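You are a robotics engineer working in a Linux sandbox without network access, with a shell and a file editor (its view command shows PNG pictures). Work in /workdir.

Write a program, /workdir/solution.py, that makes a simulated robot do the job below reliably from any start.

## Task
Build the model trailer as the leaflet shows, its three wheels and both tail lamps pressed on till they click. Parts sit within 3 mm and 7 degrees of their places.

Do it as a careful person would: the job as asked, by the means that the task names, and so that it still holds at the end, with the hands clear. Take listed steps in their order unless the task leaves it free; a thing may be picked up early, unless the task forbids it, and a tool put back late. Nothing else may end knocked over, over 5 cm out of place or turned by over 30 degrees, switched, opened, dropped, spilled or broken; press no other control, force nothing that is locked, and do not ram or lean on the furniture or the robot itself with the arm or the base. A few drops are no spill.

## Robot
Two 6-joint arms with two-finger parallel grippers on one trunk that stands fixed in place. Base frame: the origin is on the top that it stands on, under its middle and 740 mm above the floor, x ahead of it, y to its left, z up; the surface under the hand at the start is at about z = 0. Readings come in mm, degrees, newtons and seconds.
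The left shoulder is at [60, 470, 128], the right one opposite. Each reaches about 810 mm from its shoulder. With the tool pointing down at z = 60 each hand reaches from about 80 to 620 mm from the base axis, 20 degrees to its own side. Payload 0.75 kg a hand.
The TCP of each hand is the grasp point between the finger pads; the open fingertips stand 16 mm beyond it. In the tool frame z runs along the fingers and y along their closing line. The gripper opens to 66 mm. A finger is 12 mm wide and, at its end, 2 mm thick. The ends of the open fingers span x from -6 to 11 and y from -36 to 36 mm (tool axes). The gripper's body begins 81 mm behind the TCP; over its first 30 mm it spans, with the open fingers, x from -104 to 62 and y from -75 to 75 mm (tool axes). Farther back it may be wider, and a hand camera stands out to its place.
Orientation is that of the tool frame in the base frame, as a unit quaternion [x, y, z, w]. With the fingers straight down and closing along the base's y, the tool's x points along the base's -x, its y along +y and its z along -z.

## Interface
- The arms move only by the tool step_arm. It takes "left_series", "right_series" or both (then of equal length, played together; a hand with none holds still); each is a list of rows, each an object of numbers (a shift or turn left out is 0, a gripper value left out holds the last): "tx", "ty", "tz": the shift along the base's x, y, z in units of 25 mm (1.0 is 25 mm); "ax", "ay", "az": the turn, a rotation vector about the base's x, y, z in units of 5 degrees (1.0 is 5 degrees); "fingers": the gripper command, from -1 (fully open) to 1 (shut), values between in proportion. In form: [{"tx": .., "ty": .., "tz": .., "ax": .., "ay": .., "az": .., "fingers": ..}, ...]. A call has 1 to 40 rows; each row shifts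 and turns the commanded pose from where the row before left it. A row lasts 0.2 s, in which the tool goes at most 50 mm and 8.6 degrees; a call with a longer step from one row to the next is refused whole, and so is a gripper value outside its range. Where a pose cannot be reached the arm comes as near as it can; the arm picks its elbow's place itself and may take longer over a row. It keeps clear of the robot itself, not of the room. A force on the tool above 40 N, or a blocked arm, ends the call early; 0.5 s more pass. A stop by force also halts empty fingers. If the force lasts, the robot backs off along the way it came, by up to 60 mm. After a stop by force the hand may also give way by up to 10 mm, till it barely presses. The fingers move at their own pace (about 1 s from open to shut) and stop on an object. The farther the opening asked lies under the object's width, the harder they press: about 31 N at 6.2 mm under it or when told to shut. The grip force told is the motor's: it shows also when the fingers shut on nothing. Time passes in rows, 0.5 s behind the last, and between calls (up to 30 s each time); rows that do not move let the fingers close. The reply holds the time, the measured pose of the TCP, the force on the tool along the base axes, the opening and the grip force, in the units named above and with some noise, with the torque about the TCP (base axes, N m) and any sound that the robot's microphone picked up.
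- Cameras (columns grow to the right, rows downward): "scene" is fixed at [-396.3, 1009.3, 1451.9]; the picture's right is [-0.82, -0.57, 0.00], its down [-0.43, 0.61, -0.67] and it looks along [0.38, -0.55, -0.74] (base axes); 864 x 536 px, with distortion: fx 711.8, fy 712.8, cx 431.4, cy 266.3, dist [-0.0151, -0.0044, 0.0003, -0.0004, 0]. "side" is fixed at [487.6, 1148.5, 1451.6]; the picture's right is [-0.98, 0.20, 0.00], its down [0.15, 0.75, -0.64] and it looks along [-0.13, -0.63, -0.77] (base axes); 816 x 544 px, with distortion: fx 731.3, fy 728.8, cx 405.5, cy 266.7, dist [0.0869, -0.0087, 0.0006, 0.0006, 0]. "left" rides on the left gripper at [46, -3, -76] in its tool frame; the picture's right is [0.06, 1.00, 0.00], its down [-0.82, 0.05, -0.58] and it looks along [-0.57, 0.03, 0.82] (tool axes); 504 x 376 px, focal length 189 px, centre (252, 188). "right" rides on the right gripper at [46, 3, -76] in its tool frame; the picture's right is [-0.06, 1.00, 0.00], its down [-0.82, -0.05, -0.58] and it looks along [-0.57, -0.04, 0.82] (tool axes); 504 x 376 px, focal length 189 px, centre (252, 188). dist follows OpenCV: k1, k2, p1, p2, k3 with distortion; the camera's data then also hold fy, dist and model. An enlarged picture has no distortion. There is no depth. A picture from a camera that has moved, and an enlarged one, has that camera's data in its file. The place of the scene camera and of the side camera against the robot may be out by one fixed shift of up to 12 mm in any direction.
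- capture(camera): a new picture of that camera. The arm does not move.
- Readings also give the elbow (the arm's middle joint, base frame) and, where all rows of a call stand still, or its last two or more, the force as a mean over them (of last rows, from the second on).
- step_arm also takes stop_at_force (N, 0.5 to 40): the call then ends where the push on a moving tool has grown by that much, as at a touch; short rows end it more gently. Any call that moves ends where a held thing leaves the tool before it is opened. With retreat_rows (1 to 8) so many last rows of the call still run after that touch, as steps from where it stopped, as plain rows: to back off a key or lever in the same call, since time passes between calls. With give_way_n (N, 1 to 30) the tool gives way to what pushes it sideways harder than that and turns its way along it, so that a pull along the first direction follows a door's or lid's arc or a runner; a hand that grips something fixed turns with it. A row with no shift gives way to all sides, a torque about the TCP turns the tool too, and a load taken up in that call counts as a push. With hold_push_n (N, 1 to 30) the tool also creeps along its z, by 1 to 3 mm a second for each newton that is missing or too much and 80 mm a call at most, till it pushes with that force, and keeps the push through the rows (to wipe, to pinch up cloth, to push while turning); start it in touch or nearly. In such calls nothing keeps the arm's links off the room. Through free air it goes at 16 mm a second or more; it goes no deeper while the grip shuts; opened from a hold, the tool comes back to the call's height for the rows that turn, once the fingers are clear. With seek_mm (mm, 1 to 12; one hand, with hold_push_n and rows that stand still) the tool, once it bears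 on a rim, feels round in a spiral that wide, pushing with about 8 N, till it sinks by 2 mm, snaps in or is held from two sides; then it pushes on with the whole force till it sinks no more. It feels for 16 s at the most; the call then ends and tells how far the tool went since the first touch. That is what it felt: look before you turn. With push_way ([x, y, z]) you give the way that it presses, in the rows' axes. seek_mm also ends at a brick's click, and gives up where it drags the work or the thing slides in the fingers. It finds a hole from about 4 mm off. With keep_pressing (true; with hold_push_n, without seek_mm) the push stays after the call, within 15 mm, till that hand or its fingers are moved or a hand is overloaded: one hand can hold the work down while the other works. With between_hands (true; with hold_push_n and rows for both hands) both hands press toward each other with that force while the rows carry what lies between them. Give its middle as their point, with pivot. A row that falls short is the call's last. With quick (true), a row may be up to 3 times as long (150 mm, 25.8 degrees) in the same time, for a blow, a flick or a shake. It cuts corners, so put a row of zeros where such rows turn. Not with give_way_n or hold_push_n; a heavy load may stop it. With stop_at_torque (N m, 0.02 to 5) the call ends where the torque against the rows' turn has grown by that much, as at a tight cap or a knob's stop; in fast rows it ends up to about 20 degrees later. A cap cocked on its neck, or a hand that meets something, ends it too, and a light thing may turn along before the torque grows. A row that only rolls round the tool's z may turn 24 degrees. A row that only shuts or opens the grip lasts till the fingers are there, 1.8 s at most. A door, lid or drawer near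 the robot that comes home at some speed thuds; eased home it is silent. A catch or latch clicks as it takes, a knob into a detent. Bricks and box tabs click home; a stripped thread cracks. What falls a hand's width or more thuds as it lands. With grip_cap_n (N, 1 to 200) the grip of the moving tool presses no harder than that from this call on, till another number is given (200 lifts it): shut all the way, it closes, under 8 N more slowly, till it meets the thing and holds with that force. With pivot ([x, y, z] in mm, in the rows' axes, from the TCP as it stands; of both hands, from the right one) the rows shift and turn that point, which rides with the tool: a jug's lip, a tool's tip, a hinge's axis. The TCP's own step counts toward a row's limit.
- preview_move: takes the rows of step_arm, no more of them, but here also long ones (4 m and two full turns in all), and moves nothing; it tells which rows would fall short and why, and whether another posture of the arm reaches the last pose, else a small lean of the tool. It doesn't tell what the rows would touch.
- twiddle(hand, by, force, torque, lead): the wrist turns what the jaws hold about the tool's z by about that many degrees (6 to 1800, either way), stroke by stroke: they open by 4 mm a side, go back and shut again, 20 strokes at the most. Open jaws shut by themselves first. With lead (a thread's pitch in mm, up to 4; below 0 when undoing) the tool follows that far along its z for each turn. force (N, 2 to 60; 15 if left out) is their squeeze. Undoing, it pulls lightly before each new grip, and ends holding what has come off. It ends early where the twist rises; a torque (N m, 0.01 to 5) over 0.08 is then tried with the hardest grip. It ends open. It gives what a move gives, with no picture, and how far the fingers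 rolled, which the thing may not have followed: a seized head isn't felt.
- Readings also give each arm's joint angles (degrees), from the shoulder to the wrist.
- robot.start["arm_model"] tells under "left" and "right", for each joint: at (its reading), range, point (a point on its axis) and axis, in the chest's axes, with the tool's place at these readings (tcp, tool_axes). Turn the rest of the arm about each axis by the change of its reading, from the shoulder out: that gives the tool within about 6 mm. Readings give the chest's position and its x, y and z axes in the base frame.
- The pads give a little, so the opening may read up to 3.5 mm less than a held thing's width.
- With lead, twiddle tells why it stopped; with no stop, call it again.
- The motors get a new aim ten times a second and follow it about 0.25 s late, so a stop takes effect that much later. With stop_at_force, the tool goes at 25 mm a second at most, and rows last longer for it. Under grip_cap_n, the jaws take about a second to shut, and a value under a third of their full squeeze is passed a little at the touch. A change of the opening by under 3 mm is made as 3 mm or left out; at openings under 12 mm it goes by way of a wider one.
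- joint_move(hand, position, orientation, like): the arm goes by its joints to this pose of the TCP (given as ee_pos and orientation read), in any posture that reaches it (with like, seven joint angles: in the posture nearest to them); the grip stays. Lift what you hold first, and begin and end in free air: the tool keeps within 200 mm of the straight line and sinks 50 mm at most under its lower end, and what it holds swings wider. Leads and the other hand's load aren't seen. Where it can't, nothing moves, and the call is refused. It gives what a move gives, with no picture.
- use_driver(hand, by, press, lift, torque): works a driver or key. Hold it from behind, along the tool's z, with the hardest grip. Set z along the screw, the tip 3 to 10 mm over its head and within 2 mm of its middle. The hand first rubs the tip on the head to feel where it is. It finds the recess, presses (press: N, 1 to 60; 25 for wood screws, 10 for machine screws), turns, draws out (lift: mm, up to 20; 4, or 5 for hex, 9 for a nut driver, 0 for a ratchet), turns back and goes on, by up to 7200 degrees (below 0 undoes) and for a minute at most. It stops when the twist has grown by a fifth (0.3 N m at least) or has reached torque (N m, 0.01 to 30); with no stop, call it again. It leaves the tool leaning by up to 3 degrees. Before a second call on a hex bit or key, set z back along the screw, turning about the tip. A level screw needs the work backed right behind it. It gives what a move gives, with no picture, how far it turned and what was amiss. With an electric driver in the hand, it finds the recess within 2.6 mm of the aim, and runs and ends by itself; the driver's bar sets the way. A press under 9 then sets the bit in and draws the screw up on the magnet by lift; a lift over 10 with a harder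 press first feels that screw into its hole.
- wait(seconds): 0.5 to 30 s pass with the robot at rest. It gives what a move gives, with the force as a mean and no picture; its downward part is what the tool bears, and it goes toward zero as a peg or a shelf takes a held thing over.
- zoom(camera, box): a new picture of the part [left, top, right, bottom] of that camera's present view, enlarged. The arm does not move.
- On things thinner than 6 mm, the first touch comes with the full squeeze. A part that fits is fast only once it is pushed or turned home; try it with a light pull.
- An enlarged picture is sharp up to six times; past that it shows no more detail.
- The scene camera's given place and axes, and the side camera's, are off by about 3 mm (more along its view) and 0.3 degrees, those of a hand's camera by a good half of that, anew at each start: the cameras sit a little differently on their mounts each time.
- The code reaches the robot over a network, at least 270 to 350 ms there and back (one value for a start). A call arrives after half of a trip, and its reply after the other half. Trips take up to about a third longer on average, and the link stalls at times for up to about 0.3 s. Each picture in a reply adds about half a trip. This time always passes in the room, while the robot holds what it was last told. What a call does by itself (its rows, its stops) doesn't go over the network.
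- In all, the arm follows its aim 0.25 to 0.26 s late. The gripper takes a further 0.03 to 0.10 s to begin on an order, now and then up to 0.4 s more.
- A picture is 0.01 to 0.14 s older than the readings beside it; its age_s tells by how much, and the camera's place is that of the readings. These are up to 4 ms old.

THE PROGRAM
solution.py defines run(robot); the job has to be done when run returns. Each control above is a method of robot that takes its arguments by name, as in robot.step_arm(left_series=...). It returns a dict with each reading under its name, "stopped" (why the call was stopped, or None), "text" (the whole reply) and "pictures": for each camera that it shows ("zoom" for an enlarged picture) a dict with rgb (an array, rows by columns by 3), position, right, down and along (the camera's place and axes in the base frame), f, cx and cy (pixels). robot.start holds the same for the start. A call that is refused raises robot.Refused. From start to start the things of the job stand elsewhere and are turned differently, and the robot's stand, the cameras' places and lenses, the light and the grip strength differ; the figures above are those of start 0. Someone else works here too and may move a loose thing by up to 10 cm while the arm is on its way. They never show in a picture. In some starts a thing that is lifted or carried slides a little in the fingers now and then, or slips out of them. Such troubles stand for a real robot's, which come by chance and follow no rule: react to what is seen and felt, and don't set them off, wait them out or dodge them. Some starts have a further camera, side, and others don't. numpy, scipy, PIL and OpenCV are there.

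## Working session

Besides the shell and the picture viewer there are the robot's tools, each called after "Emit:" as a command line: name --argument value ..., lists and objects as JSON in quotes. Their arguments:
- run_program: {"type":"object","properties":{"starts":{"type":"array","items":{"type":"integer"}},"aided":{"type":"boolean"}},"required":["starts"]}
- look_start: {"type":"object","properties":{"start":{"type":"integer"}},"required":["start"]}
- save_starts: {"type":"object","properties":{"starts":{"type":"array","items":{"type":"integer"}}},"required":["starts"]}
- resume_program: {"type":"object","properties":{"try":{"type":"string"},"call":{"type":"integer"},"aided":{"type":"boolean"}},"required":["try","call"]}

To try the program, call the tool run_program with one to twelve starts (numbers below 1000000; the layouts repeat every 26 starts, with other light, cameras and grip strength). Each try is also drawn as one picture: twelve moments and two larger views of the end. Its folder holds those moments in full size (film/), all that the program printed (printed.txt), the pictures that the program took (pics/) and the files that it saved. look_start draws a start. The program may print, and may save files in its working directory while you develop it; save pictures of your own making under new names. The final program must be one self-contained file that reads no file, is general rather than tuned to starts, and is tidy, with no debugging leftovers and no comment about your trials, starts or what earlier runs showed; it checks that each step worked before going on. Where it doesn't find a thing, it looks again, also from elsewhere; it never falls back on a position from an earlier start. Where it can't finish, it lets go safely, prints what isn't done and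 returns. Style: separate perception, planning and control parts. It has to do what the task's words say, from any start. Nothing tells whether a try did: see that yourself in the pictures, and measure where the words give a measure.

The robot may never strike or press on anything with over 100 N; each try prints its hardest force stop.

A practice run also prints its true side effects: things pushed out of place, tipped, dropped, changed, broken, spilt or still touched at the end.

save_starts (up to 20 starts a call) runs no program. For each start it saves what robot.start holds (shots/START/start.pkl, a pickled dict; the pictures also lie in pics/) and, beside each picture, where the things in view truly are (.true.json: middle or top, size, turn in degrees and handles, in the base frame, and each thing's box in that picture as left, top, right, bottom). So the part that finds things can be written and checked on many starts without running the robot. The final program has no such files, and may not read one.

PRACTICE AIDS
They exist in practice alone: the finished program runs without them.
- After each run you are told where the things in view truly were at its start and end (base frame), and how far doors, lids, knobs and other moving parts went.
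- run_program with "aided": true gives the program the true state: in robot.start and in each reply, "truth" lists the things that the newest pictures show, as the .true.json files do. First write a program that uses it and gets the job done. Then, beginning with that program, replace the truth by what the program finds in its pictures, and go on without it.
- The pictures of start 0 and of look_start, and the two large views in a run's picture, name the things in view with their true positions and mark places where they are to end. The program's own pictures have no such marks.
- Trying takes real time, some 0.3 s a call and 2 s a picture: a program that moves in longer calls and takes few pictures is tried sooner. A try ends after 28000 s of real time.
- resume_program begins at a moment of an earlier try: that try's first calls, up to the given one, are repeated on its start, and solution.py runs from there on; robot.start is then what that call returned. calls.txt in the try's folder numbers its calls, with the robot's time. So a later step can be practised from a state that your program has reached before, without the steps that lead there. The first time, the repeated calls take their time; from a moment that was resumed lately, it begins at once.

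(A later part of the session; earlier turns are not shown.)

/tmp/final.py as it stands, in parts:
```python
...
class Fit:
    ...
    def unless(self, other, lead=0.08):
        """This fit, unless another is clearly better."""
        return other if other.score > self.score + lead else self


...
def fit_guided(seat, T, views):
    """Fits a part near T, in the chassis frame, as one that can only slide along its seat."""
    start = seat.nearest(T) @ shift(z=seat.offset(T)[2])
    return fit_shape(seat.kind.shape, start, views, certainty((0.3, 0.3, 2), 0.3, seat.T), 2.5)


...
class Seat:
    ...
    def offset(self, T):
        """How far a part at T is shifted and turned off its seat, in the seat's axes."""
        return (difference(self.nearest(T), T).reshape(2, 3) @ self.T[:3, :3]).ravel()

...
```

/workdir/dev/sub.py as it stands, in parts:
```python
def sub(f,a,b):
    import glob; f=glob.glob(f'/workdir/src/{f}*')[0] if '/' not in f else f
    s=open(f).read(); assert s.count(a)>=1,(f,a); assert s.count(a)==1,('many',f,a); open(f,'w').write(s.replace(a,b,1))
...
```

```bash
cd /workdir && sed -n 195,290p src/30_eyes.py; sed -n 1,60p src/36_grasps.py
```

```text
        view = look(arm, apply(T, kind.points), 12, [(CHASSIS, self.chassis, 0.)])
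        fit = seek_shape(kind.shape, T, [view], prior, shifts)
        trace("locate", kind.name, fit.support, difference(T, fit.T), view=view, items=[(kind.shape, fit.T)])
        if fit.support < 0.5:
            raise Trouble(f"the {kind.name} is not where it was expected")
        return fit.T

    def register(self, arm, place, points, screens):
        """A close picture of these points, near a place on the chassis, with its camera placed in the chassis frame."""
        around = apply(self.chassis, place * (0.7, 0.4, 0) + grid(80, 80) + DECK * Z)
        views = [look(arm, around, 10), look(arm, points, 8)]
        fit = seek_shape(self.trailer, arm.outlook @ self.chassis, views, ON_TABLE, grid(9, 6), 0.76, screens)
        if fit.support < 0.55:
            trace("register failed", arm.name, fit.support, fit.count, views=views, items=[(self.trailer, fit.T)])
            raise Trouble("the chassis was not seen")
        to_chassis = inv(fit.T)
        hands = [(shape, to_chassis @ T, grow) for shape, T, grow in views[1].screens]
        view = views[1].moved(to_chassis @ views[1].T, hands + [(self.trailer, np.eye(4), 0.)])
        view.doubt = 0.3
        return view, fit

    def stereo(self, arm, place, points, screens):
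        """Views of these points from both hands in the chassis frame, and the chassis as this arm sees it."""
        (far, by_other), (near, by_own) = (self.register(a, place, points, screens) for a in (arm.other, arm))
        self.note = (np.array([by_other.support, by_own.support]), "moved", difference(arm.other.outlook @ self.chassis, by_other.T)[[0, 1, 5]], "cams", difference(by_other.T, by_own.T)[[0, 1, 2, 5]])
        self.chassis = level(by_own.T)
        arm.outlook, arm.other.outlook = by_own.T @ inv(self.chassis), by_other.T @ inv(self.chassis)
        return [far, near], by_own.T

    def gauge(self, arm, seat, entered=False):
        """Measures how the arm holds its part, near or in its seat; gives the chassis as this arm sees it."""
        held = arm.held
        points = np.vstack([apply(arm.tool, held.points), apply(self.chassis, seat.T[:3, 3])])
        views, chassis = self.stereo(arm, seat.T[:3, 3], points, self.held_screens())
        tool = inv(chassis) @ arm.tool
        expected = tool @ held.T
        pinch = apply(expected, held.grasp.point)
        slips = [difference(expected, shift(*pinch + way) @ turn(angle * tool[:3, 1]) @ shift(*-pinch) @ expected)
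                 for angle in (0, -12, 12, -28, 28) for way in grid(7, 7, (tool[:3, 0], tool[:3, 2]))]
        prior = certainty((3, 1, 3), (0.8, 5, 0.8), tool)
        fit = seek_shape(held.kind.shape, expected, views, prior, slips, 0.72)
        if entered:
            fit = fit_guided(seat, expected, views).unless(fit, 0.12)
        trace("gauge", fit.support, "off", seat.offset(fit.T), "inhand", difference(held.T, inv(tool) @ fit.T), *self.note,
              views=views, items=[(self.trailer, np.eye(4)), (held.kind.shape, fit.T)], dump=(tool, held.T))
        if fit.support < 0.45:
            raise Trouble(f"the {held.kind.name} was not seen in the fingers")
        held.T = held.kind.nearest(inv(tool) @ fit.T, held.T)
        held.grasp = held.grasp.slid(held.T)
        return chassis

    def doubtful_seats(self):
        """The seats that lie open to the two hands' view, but do not show their parts."""
        views, _ = self.stereo(self.rig.left, CHASSIS_MIDDLE, self.chassis_points(), [])
        doubtful = []
        for seat, T in list(self.mounted.items()):
            self.mount(seat, None)
            rest = [(self.trailer, np.eye(4), 0.)]
            fit = fit_guided(seat, T, [view.moved(view.T, view.screens[:-1] + rest) for view in views])
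            self.mount(seat, T)
            whole = sum(len(Outline(seat.kind.shape, T, view.moved(view.T, ())).places) for view in views)
            trace("review", seat.name, fit.support, int(100 * fit.count / whole), seat.offset(fit.T))
            if fit.count > whole / 3 and (fit.support < 0.33 or fit.support > 0.6 and not seat.holds(fit.T)):
                doubtful.append(seat)
        trace("reviewed", views=views, items=[(self.trailer, np.eye(4))])
        return doubtful

    def inspect(self, arm, seat):
        """Measures how the part in a seat sits; one that is not there is forgotten."""
        shape, T = seat.kind.shape, self.mounted[seat]
        expected = self.chassis @ T
        self.mount(seat, None)
        try:
            views, _ = self.stereo(arm, T[:3, 3], apply(expected, seat.kind.points), [(shape, expected, 1.5)])
        finally:
            self.mount(seat, T)
        fit = fit_guided(seat, T, views)
        free = seek_shape(shape, T, views, certainty(3, 3), grid(5, 5, (X, Y, Z)), 0.74)
        trace("inspect", seat.name, fit.support, "off", seat.offset(fit.T), free.support, seat.offset(free.T), self.note[0], views=views, items=[(self.trailer, np.eye(4)), (seat.kind.shape, fit.T)])
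        fit = fit.unless(free, 0.08 if seat.holds(free.T) else 0.18)
        self.mount(seat, fit.T if fit.support > 0.45 else None)
        if seat not in self.mounted:
            self.clicked.discard(seat)
            self.last_places.append(apply(self.chassis, T[:3, 3]))
            raise Trouble(f"the {seat.name} is not in its place")


# =============================================================================
# Planning: where the parts go and how to hold them
# =============================================================================

PINCH = np.array([3., 0., 11.])
# Where one hand passes a part to the other.
MEETING = np.array([270., -110., 190.])


class Seat:
    """A part's place in the chassis frame; it slides there along its own -z, over this depth.
    A part that clicks stands out less than its click once it has."""

    def __init__(self, name, kind, T, depth, click=None):
        self.name, self.kind, self.T, self.depth, self.click = name, kind, T, depth, click
        self.sideways = abs(T[2, 2]) < 0.5
        self.short = 3. if self.sideways else 0.

    def target(self, chassis):
        """Where a hand lets go of the part."""
        return chassis @ self.T @ shift(z=self.short)

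    def nearest(self, T):
        """The seated pose that a part at T comes to with the least turn."""
        return self.kind.nearest(self.T, T)

    def offset(self, T):
        """How far a part at T is shifted and turned off its seat, in the seat's axes."""
        return (difference(self.nearest(T), T).reshape(2, 3) @ self.T[:3, :3]).ravel()

    def has_entered(self, T):
        """Whether all of the leading end of a part at T is past the mouth."""
        sunk = self.depth - (apply(T, self.kind.nose) - apply(self.nearest(T), self.kind.nose)) @ self.T[:3, 2]
        return sunk.mean() > min(3.1, 0.55 * self.depth) and sunk.min() > 1.8 and norm(self.offset(T)[:2]) < 3

    def holds(self, T, out=0.):
        """Whether a part at T sits well within what the task allows, or only so much farther out."""
        off = self.offset(T)
        return np.hypot(norm(off[:2]), max(0, off[2] - out)) < 2.2 and norm(off[3:]) < 5.5 + out


SIDES, ENDS = (("left", -1), ("right", 1)), (("front", -1), ("rear", 1))
LEAFLET = [
    [Seat(f"{n} wheel", WHEEL, AXLE @ rot_x(-90 * s) @ shift(z=64), 11, 0.9) for n, s in SIDES],
    [Seat(f"{n} mudguard", MUDGUARD, shift(8, 64 * s, 45), 10) for n, s in SIDES],
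    [Seat(f"{n} tail lamp", LAMP, shift(89, 36 * s, DECK - 0.5), 8.5, 0.45) for n, s in SIDES],
    [Seat("tool chest", CHEST, shift(z=DECK), 6)],
    [*(Seat(f"{n} jerry can", CAN, shift(-99, 30.5 * s, DECK), 10) for n, s in SIDES),
     Seat("gas bottle", BOTTLE, shift(-99, 0, DECK), 10)],
    [Seat("spare wheel", WHEEL, shift(-144, 0, 57), 11, 0.9)],
    [Seat(f"{n} side board", LONG_BOARD, shift(0, 43 * s, DECK), 32) for n, s in SIDES],
    [Seat(f"{n} end board", SHORT_BOARD, shift(75 * s, 0, DECK) @ rot_z(90), 32) for n, s in ENDS],
    [Seat("roof rack", RACK, shift(z=79), 12)],
    [Seat("tent case", TENT, shift(z=87), 5)],
]
SEATS = [seat for step in LEAFLET for seat in step]


def missing_parts(scene):
    """How many parts of each kind are neither on the trailer nor known to be somewhere."""
```

```bash
cd /workdir && sed -n 300,420p src/50_handling.py
```

```text
            raise Trouble(f"something keeps the {seat.name} from its place")
        if error > 5 or norm(miss[3:]) > min(5, 2.5 / seat.kind.radius / RAD):
            approach(scene, arm, seat, chassis)
        elif error < 0.7 + 0.2 * count or count == 3:
            break
        else:
            arm.inch(nose_of(arm)[:3, 3], 0.85 * (miss + np.pad((np.clip(gap, 1, 4) - gap) * axis, (0, 3))))
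    return chassis


def wiggle(arm, seat, chassis, travel, width, drift=0., rows=24):
    """Steps into a seat that circle ever wider, and at last close in again. An arm that bears down
    on something creeps outward, so they drift toward the shoulder. At a seat in the side they swing
    level and drift downward instead, which keeps the chassis from sliding away."""
    mouth, share = chassis @ seat.T, np.linspace(0, 1, rows + 1)
    size, phase = np.interp(share, (0, 0.1, 0.8, 1), (0, 0.5, 1, 0)), np.arange(rows + 1) * 2 * np.pi / 5
    twist = 0 if seat.kind.round else min(2, 0.6 * width / seat.kind.radius / RAD)
    path = np.stack([width * size * np.cos(phase), width * size * np.sin(phase) * (not seat.sideways), -travel * share,
                     0 * size, 0 * size, twist * size * np.sin(0.7 * phase)], 1) @ np.kron(np.eye(2), mouth[:3, :3].T)
    path[:, :3] += np.outer(drift * share, -2 * Z if seat.sideways else unit((arm.shoulder - mouth[:3, 3]) * (1, 1, 0)))
    return np.diff(path, axis=0)


def enter(scene, arm, seat):
    """Lines the held part up with the mouth of its seat and wiggles it in a little way; gives the chassis."""
    chassis = scene.gauge(arm, seat)
    for width, first_drift in ((1.2, 0.7), (1.5, 0.35), (1.8, 0.)):
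        approach(scene, arm, seat, chassis)
        chassis = line_up(scene, arm, seat)
        for again in range(3):
            miss, gap = miss_of(arm, seat, chassis)
            if not again:
                miss[:3] -= gap * (chassis @ seat.T)[:3, 2]
            elif norm(miss[3:]) > (3.3 if seat.sideways else 6):
                break
            travel, drift = (min(seat.depth, 7), first_drift) if not again else (4, 0.5) if seat.sideways else (1.5, 0)
            arm.inch(nose_of(arm)[:3, 3], miss / 2, miss / 2, *wiggle(arm, seat, chassis, travel, width, drift))
            chassis = scene.gauge(arm, seat)
            trace("ENTER", seat.name, round(10 * width - 12) + again, "sunk", -miss_of(arm, seat, chassis)[1], scene.note[2])
            if seat.has_entered(held_pose(arm, chassis)):
                return chassis
        arm.relax()
    arm.line(seat_pose(arm, seat, chassis, seat.depth + 7), step=3)
    raise Trouble(f"the {seat.name} would not go in")


def slide_home(scene, arm, seat, chassis):
    """Pushes the part that has entered its seat down till it sits or clicks; gives the chassis.
    Each push eases off at its end, since a click between two calls would go unheard."""
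    clicks = arm.rig.clicks
    arm.line(seat_pose(arm, seat, chassis, 0), step=3)
    for force in (10, 18, 26, 33) if seat.click else (2, 5):
        arm.play(arm.pushing(seat_pose(arm, seat, chassis, 0), np.outer(PUSH, -force * Z)))
        trace("push", force, arm.force, arm.gap)
        chassis = scene.gauge(arm, seat, entered=not seat.click)
        if arm.rig.clicks > clicks if seat.click else seat.offset(held_pose(arm, chassis))[2] < 1:
            break
    arm.relax()
    if not seat.has_entered(held_pose(arm, chassis)) and arm.rig.clicks == clicks:
        raise Trouble(f"the {seat.name} has missed its seat")
    return chassis


def let_go(arm):
    """Opens the fingers a little, draws them off and opens them wide."""
    gap = drop_opening(arm.held.grasp) if arm.held else arm.gap + 5
    arm.held = None
    arm.grip(gap)
    arm.line(within_reach(arm, arm.tool @ shift(z=-42)), step=5)
    arm.grip(OPEN)


def set_down(scene, arm, target):
    """Sets the held part on the table at this pose."""
    goal = target @ inv(arm.held.T)
    park(arm.other)
    go(arm, shift(z=25) @ goal)
    arm.line(shift(z=-1.5) @ goal, step=3)
    scene.loose.append(Part(arm.held.kind, target))
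    let_go(arm)


def hover(scene, arm, seat):
    """Carries the held part to above its seat, even if the chassis is moved meanwhile."""
    held = arm.held
    for _ in range(3):
        planned, target = scene.chassis, way_to_seat(scene, arm, seat)
        if target is None:
            break
        mouth = target @ shift(z=seat.depth + 7 - seat.short)
        lift = np.clip(TRAILER_TOP + 7 - apply(mouth, held.kind.points)[:, 2].min(), 10, 55)
        above, seated = within_reach(arm, shift(z=lift) @ mouth @ inv(held.T)), target @ inv(held.T)
        sight = target[:3, 3] + 15 * Z, above, seated, seated @ shift(z=-42)
        if arm.tool[1, 3] * arm.side > -40:
            watch(arm.other, *sight)
        else:
            park(arm.other)
        go(arm, above)
        watch(arm.other, *sight)
        arm.renew_aim()
        arm.outlook, arm.other.outlook = np.eye(4), scene.track_chassis(arm.other) @ inv(scene.chassis)
        if norm(difference(planned, scene.chassis)) < 8:
            return
    raise Trouble(f"the hand cannot bring the {seat.name} to its place")


def check_click(scene, arm, seat, heard=False):
    """Inspects a part that was pressed. A click may go unheard, and two may sound as one, so the depth counts too."""
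    scene.inspect(arm, seat)
    if heard or seat.offset(scene.mounted[seat])[2] < seat.click:
        scene.clicked.add(seat)


def put_on(scene, arm, seat):
    """Puts the held part in its seat, lets go and inspects it. A side wheel is left to be pressed on later."""
    hover(scene, arm, seat)
    clicks = arm.rig.clicks
    chassis = enter(scene, arm, seat)
    if seat.sideways:
        travel = seat.offset(held_pose(arm, chassis))[2] - 2
        arm.inch(nose_of(arm)[:3, 3], *wiggle(arm, seat, chassis, travel, 0.5, rows=8))
```

```bash
cd /workdir && grep -n "def unless" -A8 src/*.py; grep -n "def fit_guided" -A14 src/*.py; cat dev/sub.py
```

```text
src/20_vision.py:187:    def unless(self, other, lead=0.08):
src/20_vision.py-188-        """This fit, unless another is clearly better."""
src/20_vision.py-189-        return other if other.score > self.score + lead else self
src/20_vision.py-190-
src/20_vision.py-191-
src/20_vision.py-192-def share_found(found, sought):
src/20_vision.py-193-    """The share of the edges that were found, from the second moments of their normals. It is
src/20_vision.py-194-    less where those that run one way are missing, since the shape may then slide along the others."""
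src/20_vision.py-195-    share = np.trace(found) / np.trace(sought)
src/30_eyes.py:43:def fit_guided(seat, T, views):
src/30_eyes.py-44-    """Fits a part near T, in the chassis frame, as one that can only slide along its seat."""
src/30_eyes.py-45-    start = seat.nearest(T) @ shift(z=seat.offset(T)[2])
src/30_eyes.py-46-    return fit_shape(seat.kind.shape, start, views, certainty((0.3, 0.3, 2), 0.3, seat.T), 2.5)
src/30_eyes.py-47-
src/30_eyes.py-48-
src/30_eyes.py-49-ON_TABLE = certainty((20, 20, 2), (0.4, 0.4, 10))
src/30_eyes.py-50-TABLE_CELLS = lattice(range(70, 500, 10), range(-320, 321, 10), (0,))
src/30_eyes.py-51-TABLE_GREY = (-180, 180), (0, 0.2), (45, 300)
src/30_eyes.py-52-
src/30_eyes.py-53-
src/30_eyes.py-54-class Scene:
src/30_eyes.py-55-    """What is known of the things on the table: the trailer as built so far, and the loose parts."""
src/30_eyes.py-56-
src/30_eyes.py-57-    def __init__(self, rig):
def sub(f,a,b):
    import glob; f=glob.glob(f'/workdir/src/{f}*')[0] if '/' not in f else f
    s=open(f).read(); assert s.count(a)>=1,(f,a); assert s.count(a)==1,('many',f,a); open(f,'w').write(s.replace(a,b,1))
def cut(f,a,b,new):
    import glob; f=glob.glob(f'/workdir/src/{f}*')[0] if '/' not in f else f
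    s=open(f).read(); i=s.index(a); j=s.index(b,i+1) if b else len(s); open(f,'w').write(s[:i]+new+s[j:])
```

```bash
cd /workdir && cp -r src /tmp/src_032 && python - <<'E'
exec(open('dev/sub.py').read())
sub('30','''            fit = fit_guided(seat, expected, views).unless(fit, 0.12)
''','''            guided = fit_guided(seat, expected, views)
            too_deep = seat.offset(fit.T)[2] < -1.5
            fit = guided if too_deep and guided.support > 0.5 else guided.unless(fit, 0.12)
''')
E
python dev/final.py; wc -l solution.py; sed -n 1,60p solution.py; grep -n "trace\|open(\|pickle\|np.load\|imwrite\|truth" solution.py | head
```

```text
unused arg way_to_offer scene
unused name SPREAD 919
unused name JOINTS 918
unused name BASE 918
unused name TOOL 918
unused name CAMERA 918
2785 lines
2784 solution.py
"""Builds the model trailer with two soft arms, guided by their hand cameras.

The arms first learn their own errors by looking at the chassis, find the parts and
set the chassis where both reach it. Then, in the order of the leaflet, one hand
brings each part to its seat while both cameras measure it, wiggles it in and pushes
it home. Each part is inspected before the next is taken.

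The sections: geometry, models of the things, perception, planning, control, the job.
Lengths are in mm and angles in degrees; a pose is a 4 x 4 matrix.
"""
import contextlib
import copy
import functools
import itertools

import cv2
import numpy as np
from scipy.spatial.distance import cdist
from scipy.spatial.transform import Rotation

cv2.setNumThreads(1)

# =============================================================================
# Geometry
# =============================================================================

RAD = np.pi / 180
X, Y, Z = np.eye(3)


def unit(v):
    v = np.asarray(v, float)
    return v / np.maximum(np.linalg.norm(v, axis=-1, keepdims=True), 1e-12)


def norm(v):
    return float(np.linalg.norm(v))


def wrap(angle, period=360):
    return (angle + period / 2) % period - period / 2


def pose(rotation=None, position=(0, 0, 0)):
    T = np.eye(4)
    if rotation is not None:
        T[:3, :3] = rotation
    T[:3, 3] = position
    return T


def shift(x=0., y=0., z=0.):
    return pose(None, (x, y, z))


def turn(rotvec):
    return pose(cv2.Rodrigues(np.asarray(rotvec, float) * RAD)[0])


def rot_x(angle):
804:    share = np.trace(found) / np.trace(sought)
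805:    found, sought = (M + (0.01 * np.trace(M) + 1e-9) * np.eye(3) for M in (found, sought))
```

```bash
cd /workdir && sed -n 912,925p solution.py; grep -n "way_to_offer" -B1 -A22 src/36_grasps.py | head -60; grep -n "way_to_offer" src/*.py; grep -n -i "start [0-9]\|trial\|run [0-9]\|earlier run" solution.py | head
```

```text
# =============================================================================

class Calibration:
    """The errors of an arm's readings: the offsets of its joints, and how far its base, its
    fingers and its camera sit off their given places."""

    JOINTS, BASE, TOOL, CAMERA = slice(0, 6), slice(6, 12), slice(12, 15), slice(15, 18)
    SPREAD = np.array([1, 0.6, 0.8, 3, 2, 5] + [2, 2, 2, 0.5, 0.5, 0.01] + [1.2, 1.2, 1] + [0.2, 0.2, 0.1])

    def __init__(self, shoulder, given_mount):
        self.shoulder, self.given_mount = shoulder, given_mount
        self.camera_shift = np.zeros(3)
        self.set(np.zeros(len(self.SPREAD)))

181-
182:def way_to_offer(scene, arm, part, grasp, sequel):
183-    """The ease of holding a part out for the other arm's plan, and the part's best pose there."""
184-    taker = sequel.source @ sequel.grasp.T
185-    obstacles = [(shape, T) for shape, T, _ in hand_screens(taker, pick_opening(sequel.grasp), 0)[:2]]
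186-    score, T = best_way(arm, part.kind, grasp, sequel.source, (grasp.width, drop_opening(grasp)), obstacles, 0, [])
187-    return min(score - (grasp.frailty if grasp.firm else FAR), bodies_apart(taker, T @ grasp.T) - 10), T
188-
189-
190-def way_to_seat(scene, arm, seat):
191-    """The pose at which an arm can leave its part in a seat, as it holds it now; None if it cannot."""
192-    score, target = way_to_put(scene, arm, arm.held, arm.held.grasp, seat.target(scene.chassis), seat.depth)
193-    trace("hold", score)
194-    return target if score > -0.25 else None
195-
196-
197-def side_view(scene, arm, part, grasp):
198-    """A pose off the way to a grasp, from which the hand sees the part at another angle."""
199-    gaps, obstacles = (pick_opening(grasp), OPEN), scene.obstacles(part.middle, part)
200-    poses = [shift(z=z) @ part.T @ grasp.T @ shift(0, y, -40) for z in (20, 45) for y in (35, -35)]
201-    best = max(poses, key=lambda T: ease(arm, T, gaps, obstacles, 0, []) - T[2, 3] / 50)
202-    return best if ease(arm, best, gaps, obstacles, 0, []) > 0 else part.T @ grasp.T @ shift(z=-50)
203-
204-
--
271-                sequel = Plan(0, part, taker, grasp, T @ inv(grasp.T), puts[taker, grasp][1])
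272:                offers[sequel] = all_ways(way_to_offer, scene, part, sequel, holds=holds)
273-    return (best_of(joined(part, picks, ways, sequel) for sequel, ways in offers.items())
274-            or plan_relay(scene, part, picks, offers.values()))
275-
276-
277-def plan_clearing(scene, part):
278-    """The plan that sets a part where there is room, the same way up."""
279-    picks = all_ways(way_to_pick, scene, part)
280-    spots = [T for arm in scene.arms for T in resting_poses(scene, arm, part) if abs(T[2, 2] - part.T[2, 2]) < 0.4]
281-    return best_of(joined(part, picks, all_ways(way_to_put, scene, part, T)) for T in spots[::2])
282-
283-
284-def lies_on(scene, part, seat):
285-    """Whether a loose part takes up any of a seat's room."""
286-    points = apply(inv(seat.target(scene.chassis)), np.vstack([part.points, part.middle]))
287-    return seat.kind.shape.clearance(points).min() < 1
288-
289-
290-def by_trailer(scene, part):
291-    """Whether a part lies on the trailer, under it or right beside it."""
292-    return HULL.clearance(apply(inv(scene.chassis), part.points)).min() < 8
293-
294-
src/36_grasps.py:182:def way_to_offer(scene, arm, part, grasp, sequel):
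src/36_grasps.py:272:                offers[sequel] = all_ways(way_to_offer, scene, part, sequel, holds=holds)
```

Emit:
run_program --starts '[20,21,22,23,24,25,209,212,215,218,221,224]'

```text
start 20: the program ran to its end; ended at 1708 s after 1077 calls; force stops 0; side effects: none; picture: runs/033_start20/film.png
truly, at the start (base frame, mm): trailer chassis middle [295.0, 16.0, 46.0], turned 18.0 degrees; trailer mudguard middle [350.0, 372.0, 15.0], turned -90.0 degrees; long side board middle [420.0, 350.0, 22.0], turned -90.0 degrees; short end board middle [420.0, 224.0, 22.0], turned -90.0 degrees; jerry can middle [270.0, -230.0, 26.0], turned -90.0 degrees; trailer mudguard middle [350.0, 248.0, 15.0], turned -90.0 degrees; long side board middle [480.0, 350.0, 22.0], turned -90.0 degrees; short end board middle [480.0, 224.0, 22.0], turned -90.0 degrees; jerry can middle [270.0, -280.0, 26.0], turned -90.0 degrees; model gas bottle middle [191.0, -247.0, 19.0], turned 75.0 degrees; model tool chest middle [335.0, -260.0, 18.0], turned -90.0 degrees; roof rack middle [445.0, -330.0, 21.0], turned -90.0 degrees; roof tent case middle [335.0, -380.0, 16.0], turned -90.0 degrees; trailer wheel middle [286.0, 393.0, 32.0], turned -90.0 degrees; trailer wheel middle [286.0, 308.0, 32.0], turned -90.0 degrees; trailer wheel middle [286.0, 223.0, 32.0], turned -90.0 degrees
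truly, at the end (base frame, mm): trailer chassis middle [306.0, 22.0, 46.0], turned 180.0 degrees; trailer mudguard middle [242.0, -42.0, 53.0], turned 0.0 degrees; long side board middle [250.0, 65.0, 62.0], turned 0.0 degrees; short end board middle [324.0, 22.0, 62.0], turned -90.0 degrees; jerry can middle [348.0, -9.0, 66.0], turned -180.0 degrees; trailer mudguard middle [242.0, 86.0, 53.0], turned 0.0 degrees; long side board middle [249.0, -21.0, 62.0], turned 0.0 degrees; short end board middle [175.0, 22.0, 62.0], turned -90.0 degrees; jerry can middle [349.0, 53.0, 66.0], turned 1.0 degrees; model gas bottle middle [348.0, 22.0, 65.0], turned 91.0 degrees; model tool chest middle [249.0, 22.0, 58.0], turned 0.0 degrees; roof rack middle [250.0, 21.0, 85.0], turned 0.0 degrees; roof tent case middle [249.0, 21.0, 96.0], turned 180.0 degrees; trailer wheel middle [241.0, 81.0, 27.0], turned 180.0 degrees; trailer wheel middle [393.0, 22.0, 51.0], turned -35.0 degrees; trailer wheel middle [241.0, -37.0, 27.0], turned 0.0 degrees
The trailer is built.

start 21: the program ran to its end; ended at 1622 s after 1046 calls; force stops 0; side effects: none; picture: runs/033_start21/film.png
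truly, at the start (base frame, mm): trailer chassis middle [303.0, -41.0, 46.0], turned 92.0 degrees; trailer mudguard middle [350.0, 322.0, 15.0], turned -90.0 degrees; long side board middle [420.0, 300.0, 22.0], turned -90.0 degrees; short end board middle [420.0, 174.0, 22.0], turned -90.0 degrees; jerry can middle [196.0, -269.0, 20.0], turned 84.0 degrees; trailer mudguard middle [217.0, 251.0, 13.0], turned -63.0 degrees; long side board middle [480.0, 300.0, 22.0], turned -90.0 degrees; short end board middle [480.0, 174.0, 22.0], turned -90.0 degrees; jerry can middle [319.0, -260.0, 26.0], turned -125.0 degrees; model gas bottle middle [270.0, -382.0, 25.0], turned -90.0 degrees; model tool chest middle [335.0, -310.0, 18.0], turned -90.0 degrees; roof rack middle [445.0, -380.0, 21.0], turned -90.0 degrees; roof tent case middle [335.0, -430.0, 16.0], turned -90.0 degrees; trailer wheel middle [285.0, 343.0, 32.0], turned -90.0 degrees; trailer wheel middle [285.0, 258.0, 32.0], turned -90.0 degrees; trailer wheel middle [285.0, 173.0, 32.0], turned -90.0 degrees
truly, at the end (base frame, mm): trailer chassis middle [305.0, 22.0, 46.0], turned 178.0 degrees; trailer mudguard middle [239.0, -40.0, 53.0], turned -2.0 degrees; long side board middle [250.0, 67.0, 62.0], turned -2.0 degrees; short end board middle [324.0, 22.0, 62.0], turned -92.0 degrees; jerry can middle [346.0, -10.0, 66.0], turned -1.0 degrees; trailer mudguard middle [243.0, 88.0, 53.0], turned -2.0 degrees; long side board middle [247.0, -19.0, 62.0], turned -2.0 degrees; short end board middle [173.0, 26.0, 62.0], turned -92.0 degrees; jerry can middle [348.0, 51.0, 66.0], turned -1.0 degrees; model gas bottle middle [347.0, 20.0, 65.0], turned -31.0 degrees; model tool chest middle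 [248.0, 23.0, 58.0], turned 178.0 degrees; roof rack middle [248.0, 24.0, 85.0], turned -2.0 degrees; roof tent case middle [247.0, 24.0, 96.0], turned 178.0 degrees; trailer wheel middle [392.0, 20.0, 51.0], turned -23.0 degrees; trailer wheel middle [239.0, -35.0, 27.0], turned -2.0 degrees; trailer wheel middle [242.0, 83.0, 27.0], turned 178.0 degrees
The trailer is built.

start 22: the program ran to its end; ended at 1765 s after 1087 calls; force stops 0; side effects: none; picture: runs/033_start22/film.png
truly, at the start (base frame, mm): trailer chassis middle [295.0, -10.0, 46.0], turned -90.0 degrees; trailer mudguard middle [471.0, 413.0, 13.0], turned -106.0 degrees; long side board middle [370.0, 350.0, 22.0], turned -90.0 degrees; short end board middle [370.0, 224.0, 22.0], turned -90.0 degrees; jerry can middle [259.0, -205.0, 26.0], turned 110.0 degrees; trailer mudguard middle [300.0, 248.0, 15.0], turned -90.0 degrees; long side board middle [430.0, 350.0, 22.0], turned -90.0 degrees; short end board middle [430.0, 224.0, 22.0], turned -90.0 degrees; jerry can middle [144.0, -319.0, 20.0], turned -88.0 degrees; model gas bottle middle [220.0, -332.0, 25.0], turned -90.0 degrees; model tool chest middle [285.0, -260.0, 18.0], turned -90.0 degrees; roof rack middle [395.0, -330.0, 21.0], turned -90.0 degrees; roof tent case middle [285.0, -380.0, 16.0], turned -90.0 degrees; trailer wheel middle [235.0, 393.0, 32.0], turned -90.0 degrees; trailer wheel middle [235.0, 308.0, 32.0], turned -90.0 degrees; trailer wheel middle [235.0, 223.0, 32.0], turned -90.0 degrees
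truly, at the end (base frame, mm): trailer chassis middle [300.0, 19.0, 46.0], turned -180.0 degrees; trailer mudguard middle [236.0, -45.0, 53.0], turned -180.0 degrees; long side board middle [243.0, 62.0, 62.0], turned 0.0 degrees; short end board middle [319.0, 19.0, 62.0], turned -90.0 degrees; jerry can middle [342.0, 49.0, 66.0], turned -179.0 degrees; trailer mudguard middle [236.0, 83.0, 53.0], turned 0.0 degrees; long side board middle [243.0, -25.0, 62.0], turned 0.0 degrees; short end board middle [169.0, 18.0, 62.0], turned -90.0 degrees; jerry can middle [343.0, -12.0, 66.0], turned -179.0 degrees; model gas bottle middle [343.0, 19.0, 65.0], turned -74.0 degrees; model tool chest middle [243.0, 18.0, 58.0], turned 0.0 degrees; roof rack middle [243.0, 18.0, 85.0], turned 0.0 degrees; roof tent case middle [243.0, 18.0, 96.0], turned -180.0 degrees; trailer wheel middle [387.0, 19.0, 51.0], turned 128.0 degrees; trailer wheel middle [236.0, -41.0, 27.0], turned 0.0 degrees; trailer wheel middle [235.0, 77.0, 27.0], turned -180.0 degrees
Trying again: the tail lamp is not where it was seen.
The trailer is built.

start 23: the program ran to its end; ended at 1624 s after 1022 calls; force stops 0; side effects: none; picture: runs/033_start23/film.png
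truly, at the start (base frame, mm): trailer chassis middle [335.0, 27.0, 46.0], turned 26.0 degrees; trailer mudguard middle [350.0, 372.0, 15.0], turned -90.0 degrees; long side board middle [420.0, 350.0, 22.0], turned -90.0 degrees; short end board middle [420.0, 224.0, 22.0], turned -90.0 degrees; jerry can middle [263.0, -231.0, 26.0], turned -91.0 degrees; trailer mudguard middle [210.0, 302.0, 13.0], turned -27.0 degrees; long side board middle [480.0, 350.0, 22.0], turned -90.0 degrees; short end board middle [480.0, 224.0, 22.0], turned -90.0 degrees; jerry can middle [190.0, -254.0, 20.0], turned 21.0 degrees; model gas bottle middle [261.0, -333.0, 25.0], turned -91.0 degrees; model tool chest middle [328.0, -262.0, 18.0], turned -91.0 degrees; roof rack middle [436.0, -334.0, 21.0], turned -91.0 degrees; roof tent case middle [325.0, -382.0, 16.0], turned -91.0 degrees; trailer wheel middle [285.0, 393.0, 32.0], turned -90.0 degrees; trailer wheel middle [285.0, 308.0, 32.0], turned -90.0 degrees; trailer wheel middle [285.0, 223.0, 32.0], turned -90.0 degrees
truly, at the end (base frame, mm): trailer chassis middle [311.0, 15.0, 46.0], turned 177.0 degrees; trailer mudguard middle [243.0, -46.0, 53.0], turned -3.0 degrees; long side board middle [256.0, 62.0, 62.0], turned -3.0 degrees; short end board middle [329.0, 14.0, 62.0], turned -93.0 degrees; jerry can middle [355.0, 44.0, 66.0], turned -2.0 degrees; trailer mudguard middle [249.0, 83.0, 53.0], turned -3.0 degrees; long side board middle [252.0, -25.0, 62.0], turned -3.0 degrees; short end board middle [179.0, 22.0, 62.0], turned -93.0 degrees; jerry can middle [352.0, -17.0, 66.0], turned -2.0 degrees; model gas bottle middle [353.0, 13.0, 65.0], turned -63.0 degrees; model tool chest middle [254.0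, 18.0, 58.0], turned -3.0 degrees; roof rack middle [254.0, 18.0, 85.0], turned -3.0 degrees; roof tent case middle [254.0, 17.0, 96.0], turned 177.0 degrees; trailer wheel middle [249.0, 78.0, 27.0], turned 177.0 degrees; trailer wheel middle [398.0, 11.0, 51.0], turned -33.0 degrees; trailer wheel middle [243.0, -40.0, 27.0], turned -3.0 degrees
The trailer is built.

start 24: the program ran to its end; ended at 1661 s after 1066 calls; force stops 0; side effects: none; picture: runs/033_start24/film.png
truly, at the start (base frame, mm): trailer chassis middle [370.0, -7.0, 46.0], turned 162.0 degrees; trailer mudguard middle [350.0, 322.0, 15.0], turned -90.0 degrees; long side board middle [420.0, 300.0, 22.0], turned -90.0 degrees; short end board middle [420.0, 174.0, 22.0], turned -90.0 degrees; jerry can middle [260.0, -257.0, 26.0], turned 108.0 degrees; trailer mudguard middle [328.0, 183.0, 15.0], turned 91.0 degrees; long side board middle [480.0, 300.0, 22.0], turned -90.0 degrees; short end board middle [480.0, 174.0, 22.0], turned -90.0 degrees; jerry can middle [283.0, -331.0, 26.0], turned -90.0 degrees; model gas bottle middle [283.0, -383.0, 25.0], turned -90.0 degrees; model tool chest middle [348.0, -311.0, 18.0], turned -90.0 degrees; roof rack middle [458.0, -381.0, 21.0], turned -90.0 degrees; roof tent case middle [348.0, -431.0, 16.0], turned -90.0 degrees; trailer wheel middle [285.0, 343.0, 32.0], turned -90.0 degrees; trailer wheel middle [285.0, 258.0, 32.0], turned -90.0 degrees; trailer wheel middle [285.0, 173.0, 32.0], turned -90.0 degrees
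truly, at the end (base frame, mm): trailer chassis middle [301.0, 16.0, 46.0], turned 180.0 degrees; trailer mudguard middle [236.0, -48.0, 53.0], turned 0.0 degrees; long side board middle [245.0, 60.0, 62.0], turned 0.0 degrees; short end board middle [319.0, 16.0, 62.0], turned -91.0 degrees; jerry can middle [343.0, 46.0, 66.0], turned -180.0 degrees; trailer mudguard middle [237.0, 81.0, 53.0], turned 180.0 degrees; long side board middle [244.0, -27.0, 62.0], turned 0.0 degrees; short end board middle [170.0, 17.0, 62.0], turned -91.0 degrees; jerry can middle [343.0, -16.0, 66.0], turned 180.0 degrees; model gas bottle middle [343.0, 15.0, 65.0], turned -44.0 degrees; model tool chest middle [245.0, 16.0, 58.0], turned 0.0 degrees; roof rack middle [244.0, 17.0, 85.0], turned 0.0 degrees; roof tent case middle [244.0, 17.0, 96.0], turned 180.0 degrees; trailer wheel middle [237.0, 75.0, 27.0], turned 180.0 degrees; trailer wheel middle [388.0, 15.0, 51.0], turned -34.0 degrees; trailer wheel middle [236.0, -43.0, 27.0], turned 0.0 degrees
The trailer is built.

start 25: the program ran to its end; ended at 1745 s after 1042 calls; force stops 0; side effects: none; picture: runs/033_start25/film.png
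truly, at the start (base frame, mm): trailer chassis middle [349.0, -59.0, 46.0], turned 111.0 degrees; trailer mudguard middle [527.0, 281.0, 13.0], turned 116.0 degrees; long side board middle [420.0, 300.0, 22.0], turned -90.0 degrees; short end board middle [420.0, 174.0, 22.0], turned -90.0 degrees; jerry can middle [210.0, -349.0, 20.0], turned -18.0 degrees; trailer mudguard middle [203.0, 227.0, 13.0], turned -18.0 degrees; long side board middle [480.0, 300.0, 22.0], turned -90.0 degrees; short end board middle [480.0, 174.0, 22.0], turned -90.0 degrees; jerry can middle [287.0, -338.0, 26.0], turned -87.0 degrees; model gas bottle middle [207.0, -270.0, 19.0], turned -47.0 degrees; model tool chest middle [351.0, -315.0, 18.0], turned -87.0 degrees; roof rack middle [464.0, -380.0, 21.0], turned -87.0 degrees; roof tent case middle [357.0, -435.0, 16.0], turned -87.0 degrees; trailer wheel middle [285.0, 343.0, 32.0], turned -90.0 degrees; trailer wheel middle [285.0, 258.0, 32.0], turned -90.0 degrees; trailer wheel middle [285.0, 173.0, 32.0], turned -90.0 degrees
truly, at the end (base frame, mm): trailer chassis middle [302.0, 12.0, 46.0], turned -179.0 degrees; trailer mudguard middle [238.0, -52.0, 53.0], turned -179.0 degrees; long side board middle [244.0, 55.0, 62.0], turned 1.0 degrees; short end board middle [320.0, 13.0, 62.0], turned -89.0 degrees; jerry can middle [344.0, 43.0, 66.0], turned -179.0 degrees; trailer mudguard middle [237.0, 75.0, 53.0], turned 1.0 degrees; long side board middle [246.0, -31.0, 62.0], turned 1.0 degrees; short end board middle [170.0, 11.0, 62.0], turned -90.0 degrees; jerry can middle [344.0, -18.0, 66.0], turned 0.0 degrees; model gas bottle middle [344.0, 12.0, 65.0], turned -30.0 degrees; model tool chest middle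 [246.0, 12.0, 58.0], turned 1.0 degrees; roof rack middle [245.0, 11.0, 85.0], turned 1.0 degrees; roof tent case middle [246.0, 11.0, 96.0], turned -179.0 degrees; trailer wheel middle [236.0, 70.0, 27.0], turned -179.0 degrees; trailer wheel middle [389.0, 13.0, 51.0], turned -49.0 degrees; trailer wheel middle [238.0, -47.0, 27.0], turned 1.0 degrees
Trying again: the jerry can lies otherwise than it seemed.
The trailer is built.

start 209: the program ran to its end; ended at 1642 s after 1017 calls; force stops 0; side effects: none; picture: runs/033_start209/film.png
truly, at the start (base frame, mm): trailer chassis middle [249.0, -19.0, 46.0], turned 26.0 degrees; trailer mudguard middle [460.0, 433.0, 13.0], turned -93.0 degrees; long side board middle [370.0, 350.0, 22.0], turned -90.0 degrees; short end board middle [370.0, 224.0, 22.0], turned -90.0 degrees; jerry can middle [239.0, -230.0, 26.0], turned -93.0 degrees; trailer mudguard middle [145.0, 342.0, 9.0], turned -100.0 degrees; long side board middle [430.0, 350.0, 22.0], turned -90.0 degrees; short end board middle [430.0, 224.0, 22.0], turned -90.0 degrees; jerry can middle [166.0, -214.0, 20.0], turned -110.0 degrees; model gas bottle middle [145.0, -304.0, 19.0], turned 40.0 degrees; model tool chest middle [302.0, -264.0, 18.0], turned -93.0 degrees; roof rack middle [408.0, -340.0, 21.0], turned -93.0 degrees; roof tent case middle [295.0, -383.0, 16.0], turned -93.0 degrees; trailer wheel middle [235.0, 393.0, 32.0], turned -90.0 degrees; trailer wheel middle [235.0, 308.0, 32.0], turned -90.0 degrees; trailer wheel middle [235.0, 223.0, 32.0], turned -90.0 degrees
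truly, at the end (base frame, mm): trailer chassis middle [304.0, 19.0, 46.0], turned 179.0 degrees; trailer mudguard middle [240.0, 85.0, 53.0], turned 179.0 degrees; long side board middle [248.0, 63.0, 62.0], turned -1.0 degrees; short end board middle [322.0, 19.0, 62.0], turned -91.0 degrees; jerry can middle [346.0, 50.0, 66.0], turned 0.0 degrees; trailer mudguard middle [239.0, -44.0, 53.0], turned 179.0 degrees; long side board middle [247.0, -23.0, 62.0], turned -1.0 degrees; short end board middle [172.0, 21.0, 62.0], turned -91.0 degrees; jerry can middle [346.0, -12.0, 66.0], turned 180.0 degrees; model gas bottle middle [346.0, 19.0, 65.0], turned -50.0 degrees; model tool chest middle [247.0, 20.0, 58.0], turned 0.0 degrees; roof rack middle [247.0, 19.0, 85.0], turned -1.0 degrees; roof tent case middle [246.0, 19.0, 96.0], turned 179.0 degrees; trailer wheel middle [391.0, 19.0, 51.0], turned 71.0 degrees; trailer wheel middle [238.0, -39.0, 27.0], turned -1.0 degrees; trailer wheel middle [239.0, 79.0, 27.0], turned 179.0 degrees
The trailer is built.

start 212: the program ran to its end; ended at 1617 s after 1053 calls; force stops 0; side effects: none; picture: runs/033_start212/film.png
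truly, at the start (base frame, mm): trailer chassis middle [339.0, 1.0, 46.0], turned -91.0 degrees; trailer mudguard middle [300.0, 372.0, 15.0], turned -90.0 degrees; long side board middle [370.0, 350.0, 22.0], turned -90.0 degrees; short end board middle [370.0, 224.0, 22.0], turned -90.0 degrees; jerry can middle [220.0, -230.0, 26.0], turned -90.0 degrees; trailer mudguard middle [153.0, 237.0, 13.0], turned -33.0 degrees; long side board middle [430.0, 350.0, 22.0], turned -90.0 degrees; short end board middle [430.0, 224.0, 22.0], turned -90.0 degrees; jerry can middle [167.0, -208.0, 20.0], turned 121.0 degrees; model gas bottle middle [220.0, -332.0, 25.0], turned -90.0 degrees; model tool chest middle [285.0, -260.0, 18.0], turned -90.0 degrees; roof rack middle [395.0, -330.0, 21.0], turned -90.0 degrees; roof tent case middle [285.0, -380.0, 16.0], turned -90.0 degrees; trailer wheel middle [235.0, 393.0, 32.0], turned -90.0 degrees; trailer wheel middle [235.0, 308.0, 32.0], turned -90.0 degrees; trailer wheel middle [235.0, 223.0, 32.0], turned -90.0 degrees
truly, at the end (base frame, mm): trailer chassis middle [301.0, 14.0, 46.0], turned 180.0 degrees; trailer mudguard middle [237.0, -50.0, 53.0], turned 0.0 degrees; long side board middle [245.0, 58.0, 62.0], turned 0.0 degrees; short end board middle [320.0, 14.0, 62.0], turned -90.0 degrees; jerry can middle [343.0, -16.0, 66.0], turned 180.0 degrees; trailer mudguard middle [237.0, 79.0, 53.0], turned 0.0 degrees; long side board middle [245.0, -28.0, 62.0], turned 0.0 degrees; short end board middle [169.0, 15.0, 62.0], turned -90.0 degrees; jerry can middle [343.0, 45.0, 66.0], turned -179.0 degrees; model gas bottle middle [344.0, 14.0, 65.0], turned -75.0 degrees; model tool chest middle [245.0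, 14.0, 58.0], turned 0.0 degrees; roof rack middle [244.0, 14.0, 85.0], turned 0.0 degrees; roof tent case middle [244.0, 14.0, 96.0], turned -180.0 degrees; trailer wheel middle [388.0, 14.0, 51.0], turned -60.0 degrees; trailer wheel middle [236.0, -45.0, 27.0], turned 0.0 degrees; trailer wheel middle [237.0, 73.0, 27.0], turned 180.0 degrees
The trailer is built.

start 215: the program ran to its end; ended at 1755 s after 1039 calls; force stops 0; side effects: none; picture: runs/033_start215/film.png
truly, at the start (base frame, mm): trailer chassis middle [296.0, 33.0, 46.0], turned -160.0 degrees; trailer mudguard middle [300.0, 372.0, 15.0], turned -90.0 degrees; long side board middle [370.0, 350.0, 22.0], turned -90.0 degrees; short end board middle [370.0, 224.0, 22.0], turned -90.0 degrees; jerry can middle [220.0, -230.0, 26.0], turned -90.0 degrees; trailer mudguard middle [171.0, 301.0, 12.0], turned -93.0 degrees; long side board middle [430.0, 350.0, 22.0], turned -90.0 degrees; short end board middle [430.0, 224.0, 22.0], turned -90.0 degrees; jerry can middle [143.0, -232.0, 20.0], turned 18.0 degrees; model gas bottle middle [220.0, -332.0, 25.0], turned -90.0 degrees; model tool chest middle [285.0, -260.0, 18.0], turned -90.0 degrees; roof rack middle [395.0, -330.0, 21.0], turned -90.0 degrees; roof tent case middle [285.0, -380.0, 16.0], turned -90.0 degrees; trailer wheel middle [235.0, 393.0, 32.0], turned -90.0 degrees; trailer wheel middle [235.0, 308.0, 32.0], turned -90.0 degrees; trailer wheel middle [235.0, 223.0, 32.0], turned -90.0 degrees
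truly, at the end (base frame, mm): trailer chassis middle [303.0, 22.0, 46.0], turned -180.0 degrees; trailer mudguard middle [238.0, 86.0, 53.0], turned 0.0 degrees; long side board middle [246.0, 65.0, 62.0], turned 0.0 degrees; short end board middle [321.0, 21.0, 62.0], turned -90.0 degrees; jerry can middle [345.0, 52.0, 66.0], turned 1.0 degrees; trailer mudguard middle [238.0, -42.0, 53.0], turned 0.0 degrees; long side board middle [246.0, -21.0, 62.0], turned 0.0 degrees; short end board middle [171.0, 22.0, 62.0], turned -90.0 degrees; jerry can middle [345.0, -9.0, 66.0], turned 1.0 degrees; model gas bottle middle [345.0, 22.0, 65.0], turned -91.0 degrees; model tool chest middle [246.0, 21.0, 58.0], turned 0.0 degrees; roof rack middle [246.0, 21.0, 85.0], turned 0.0 degrees; roof tent case middle [245.0, 21.0, 96.0], turned -180.0 degrees; trailer wheel middle [390.0, 22.0, 51.0], turned 119.0 degrees; trailer wheel middle [238.0, -37.0, 27.0], turned 0.0 degrees; trailer wheel middle [238.0, 80.0, 27.0], turned -180.0 degrees
The trailer is built.

start 218: the program ran to its end; ended at 1639 s after 1033 calls; force stops 0; side effects: none; picture: runs/033_start218/film.png
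truly, at the start (base frame, mm): trailer chassis middle [310.0, -23.0, 46.0], turned 151.0 degrees; trailer mudguard middle [300.0, 372.0, 15.0], turned -90.0 degrees; long side board middle [370.0, 350.0, 22.0], turned -90.0 degrees; short end board middle [370.0, 224.0, 22.0], turned -90.0 degrees; jerry can middle [210.0, -240.0, 26.0], turned -84.0 degrees; trailer mudguard middle [157.0, 232.0, 13.0], turned 154.0 degrees; long side board middle [430.0, 350.0, 22.0], turned -90.0 degrees; short end board middle [430.0, 224.0, 22.0], turned -90.0 degrees; jerry can middle [215.0, -289.0, 26.0], turned -84.0 degrees; model gas bottle middle [143.0, -320.0, 19.0], turned 44.0 degrees; model tool chest middle [278.0, -263.0, 18.0], turned -84.0 degrees; roof rack middle [394.0, -322.0, 21.0], turned -84.0 degrees; roof tent case middle [290.0, -383.0, 16.0], turned -84.0 degrees; trailer wheel middle [236.0, 393.0, 32.0], turned -90.0 degrees; trailer wheel middle [236.0, 308.0, 32.0], turned -90.0 degrees; trailer wheel middle [236.0, 223.0, 32.0], turned -90.0 degrees
truly, at the end (base frame, mm): trailer chassis middle [303.0, 16.0, 46.0], turned 178.0 degrees; trailer mudguard middle [236.0, -47.0, 53.0], turned -1.0 degrees; long side board middle [247.0, 60.0, 62.0], turned -2.0 degrees; short end board middle [321.0, 15.0, 62.0], turned -92.0 degrees; jerry can middle [345.0, 45.0, 66.0], turned -1.0 degrees; trailer mudguard middle [240.0, 81.0, 53.0], turned 179.0 degrees; long side board middle [245.0, -25.0, 62.0], turned -1.0 degrees; short end board middle [171.0, 19.0, 62.0], turned -92.0 degrees; jerry can middle [344.0, -16.0, 66.0], turned 179.0 degrees; model gas bottle middle [345.0, 14.0, 65.0], turned -46.0 degrees; model tool chest middle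 [246.0, 17.0, 58.0], turned 179.0 degrees; roof rack middle [246.0, 17.0, 85.0], turned -2.0 degrees; roof tent case middle [246.0, 16.0, 96.0], turned 179.0 degrees; trailer wheel middle [390.0, 13.0, 51.0], turned 73.0 degrees; trailer wheel middle [236.0, -41.0, 27.0], turned -2.0 degrees; trailer wheel middle [239.0, 76.0, 27.0], turned 178.0 degrees
The trailer is built.

start 221: the program ran to its end; ended at 1757 s after 1022 calls; force stops 0; side effects: none; picture: runs/033_start221/film.png
truly, at the start (base frame, mm): trailer chassis middle [264.0, -43.0, 46.0], turned 27.0 degrees; trailer mudguard middle [350.0, 322.0, 15.0], turned -90.0 degrees; long side board middle [420.0, 300.0, 22.0], turned -90.0 degrees; short end board middle [420.0, 174.0, 22.0], turned -90.0 degrees; jerry can middle [276.0, -260.0, 26.0], turned 160.0 degrees; trailer mudguard middle [350.0, 198.0, 15.0], turned -90.0 degrees; long side board middle [480.0, 300.0, 22.0], turned -90.0 degrees; short end board middle [480.0, 174.0, 22.0], turned -90.0 degrees; jerry can middle [197.0, -265.0, 20.0], turned -28.0 degrees; model gas bottle middle [272.0, -384.0, 25.0], turned -86.0 degrees; model tool chest middle [331.0, -308.0, 18.0], turned -86.0 degrees; roof rack middle [446.0, -370.0, 21.0], turned -86.0 degrees; roof tent case middle [340.0, -427.0, 16.0], turned -86.0 degrees; trailer wheel middle [285.0, 343.0, 32.0], turned -90.0 degrees; trailer wheel middle [285.0, 258.0, 32.0], turned -90.0 degrees; trailer wheel middle [285.0, 173.0, 32.0], turned -90.0 degrees
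truly, at the end (base frame, mm): trailer chassis middle [301.0, 19.0, 46.0], turned 180.0 degrees; trailer mudguard middle [236.0, -45.0, 53.0], turned 0.0 degrees; long side board middle [245.0, 63.0, 62.0], turned 0.0 degrees; short end board middle [319.0, 19.0, 62.0], turned -90.0 degrees; jerry can middle [343.0, 49.0, 66.0], turned -179.0 degrees; trailer mudguard middle [236.0, 83.0, 53.0], turned 0.0 degrees; long side board middle [244.0, -24.0, 62.0], turned 0.0 degrees; short end board middle [169.0, 20.0, 62.0], turned -90.0 degrees; jerry can middle [343.0, -11.0, 66.0], turned 1.0 degrees; model gas bottle middle [343.0, 19.0, 65.0], turned -40.0 degrees; model tool chest middle [244.0, 19.0, 58.0], turned 0.0 degrees; roof rack middle [244.0, 19.0, 85.0], turned 0.0 degrees; roof tent case middle [243.0, 18.0, 96.0], turned 180.0 degrees; trailer wheel middle [236.0, 78.0, 27.0], turned 180.0 degrees; trailer wheel middle [388.0, 19.0, 51.0], turned -49.0 degrees; trailer wheel middle [236.0, -40.0, 27.0], turned 0.0 degrees
The trailer is built.

start 224: the program ran to its end; ended at 1711 s after 1024 calls; force stops 0; side effects: none; picture: runs/033_start224/film.png
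truly, at the start (base frame, mm): trailer chassis middle [303.0, 35.0, 46.0], turned -162.0 degrees; trailer mudguard middle [300.0, 372.0, 15.0], turned -90.0 degrees; long side board middle [370.0, 350.0, 22.0], turned -90.0 degrees; short end board middle [370.0, 224.0, 22.0], turned -90.0 degrees; jerry can middle [219.0, -205.0, 26.0], turned -21.0 degrees; trailer mudguard middle [300.0, 248.0, 15.0], turned -90.0 degrees; long side board middle [430.0, 350.0, 22.0], turned -90.0 degrees; short end board middle [430.0, 224.0, 22.0], turned -90.0 degrees; jerry can middle [149.0, -285.0, 20.0], turned -179.0 degrees; model gas bottle middle [220.0, -332.0, 25.0], turned -90.0 degrees; model tool chest middle [285.0, -260.0, 18.0], turned -90.0 degrees; roof rack middle [395.0, -330.0, 21.0], turned -90.0 degrees; roof tent case middle [285.0, -380.0, 16.0], turned -90.0 degrees; trailer wheel middle [235.0, 393.0, 32.0], turned -90.0 degrees; trailer wheel middle [235.0, 308.0, 32.0], turned -90.0 degrees; trailer wheel middle [235.0, 223.0, 32.0], turned -90.0 degrees
truly, at the end (base frame, mm): trailer chassis middle [297.0, 27.0, 46.0], turned -180.0 degrees; trailer mudguard middle [233.0, -37.0, 53.0], turned 0.0 degrees; long side board middle [241.0, 70.0, 62.0], turned 0.0 degrees; short end board middle [315.0, 27.0, 62.0], turned -90.0 degrees; jerry can middle [339.0, 58.0, 66.0], turned 1.0 degrees; trailer mudguard middle [232.0, 91.0, 53.0], turned 0.0 degrees; long side board middle [241.0, -16.0, 62.0], turned 0.0 degrees; short end board middle [166.0, 27.0, 62.0], turned -90.0 degrees; jerry can middle [339.0, -4.0, 66.0], turned -180.0 degrees; model gas bottle middle [339.0, 27.0, 65.0], turned -75.0 degrees; model tool chest middle [241.0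, 26.0, 58.0], turned 0.0 degrees; roof rack middle [240.0, 27.0, 85.0], turned 0.0 degrees; roof tent case middle [240.0, 27.0, 96.0], turned -180.0 degrees; trailer wheel middle [384.0, 27.0, 51.0], turned -4.0 degrees; trailer wheel middle [233.0, -32.0, 27.0], turned 0.0 degrees; trailer wheel middle [232.0, 86.0, 27.0], turned -180.0 degrees
The trailer is built.
```

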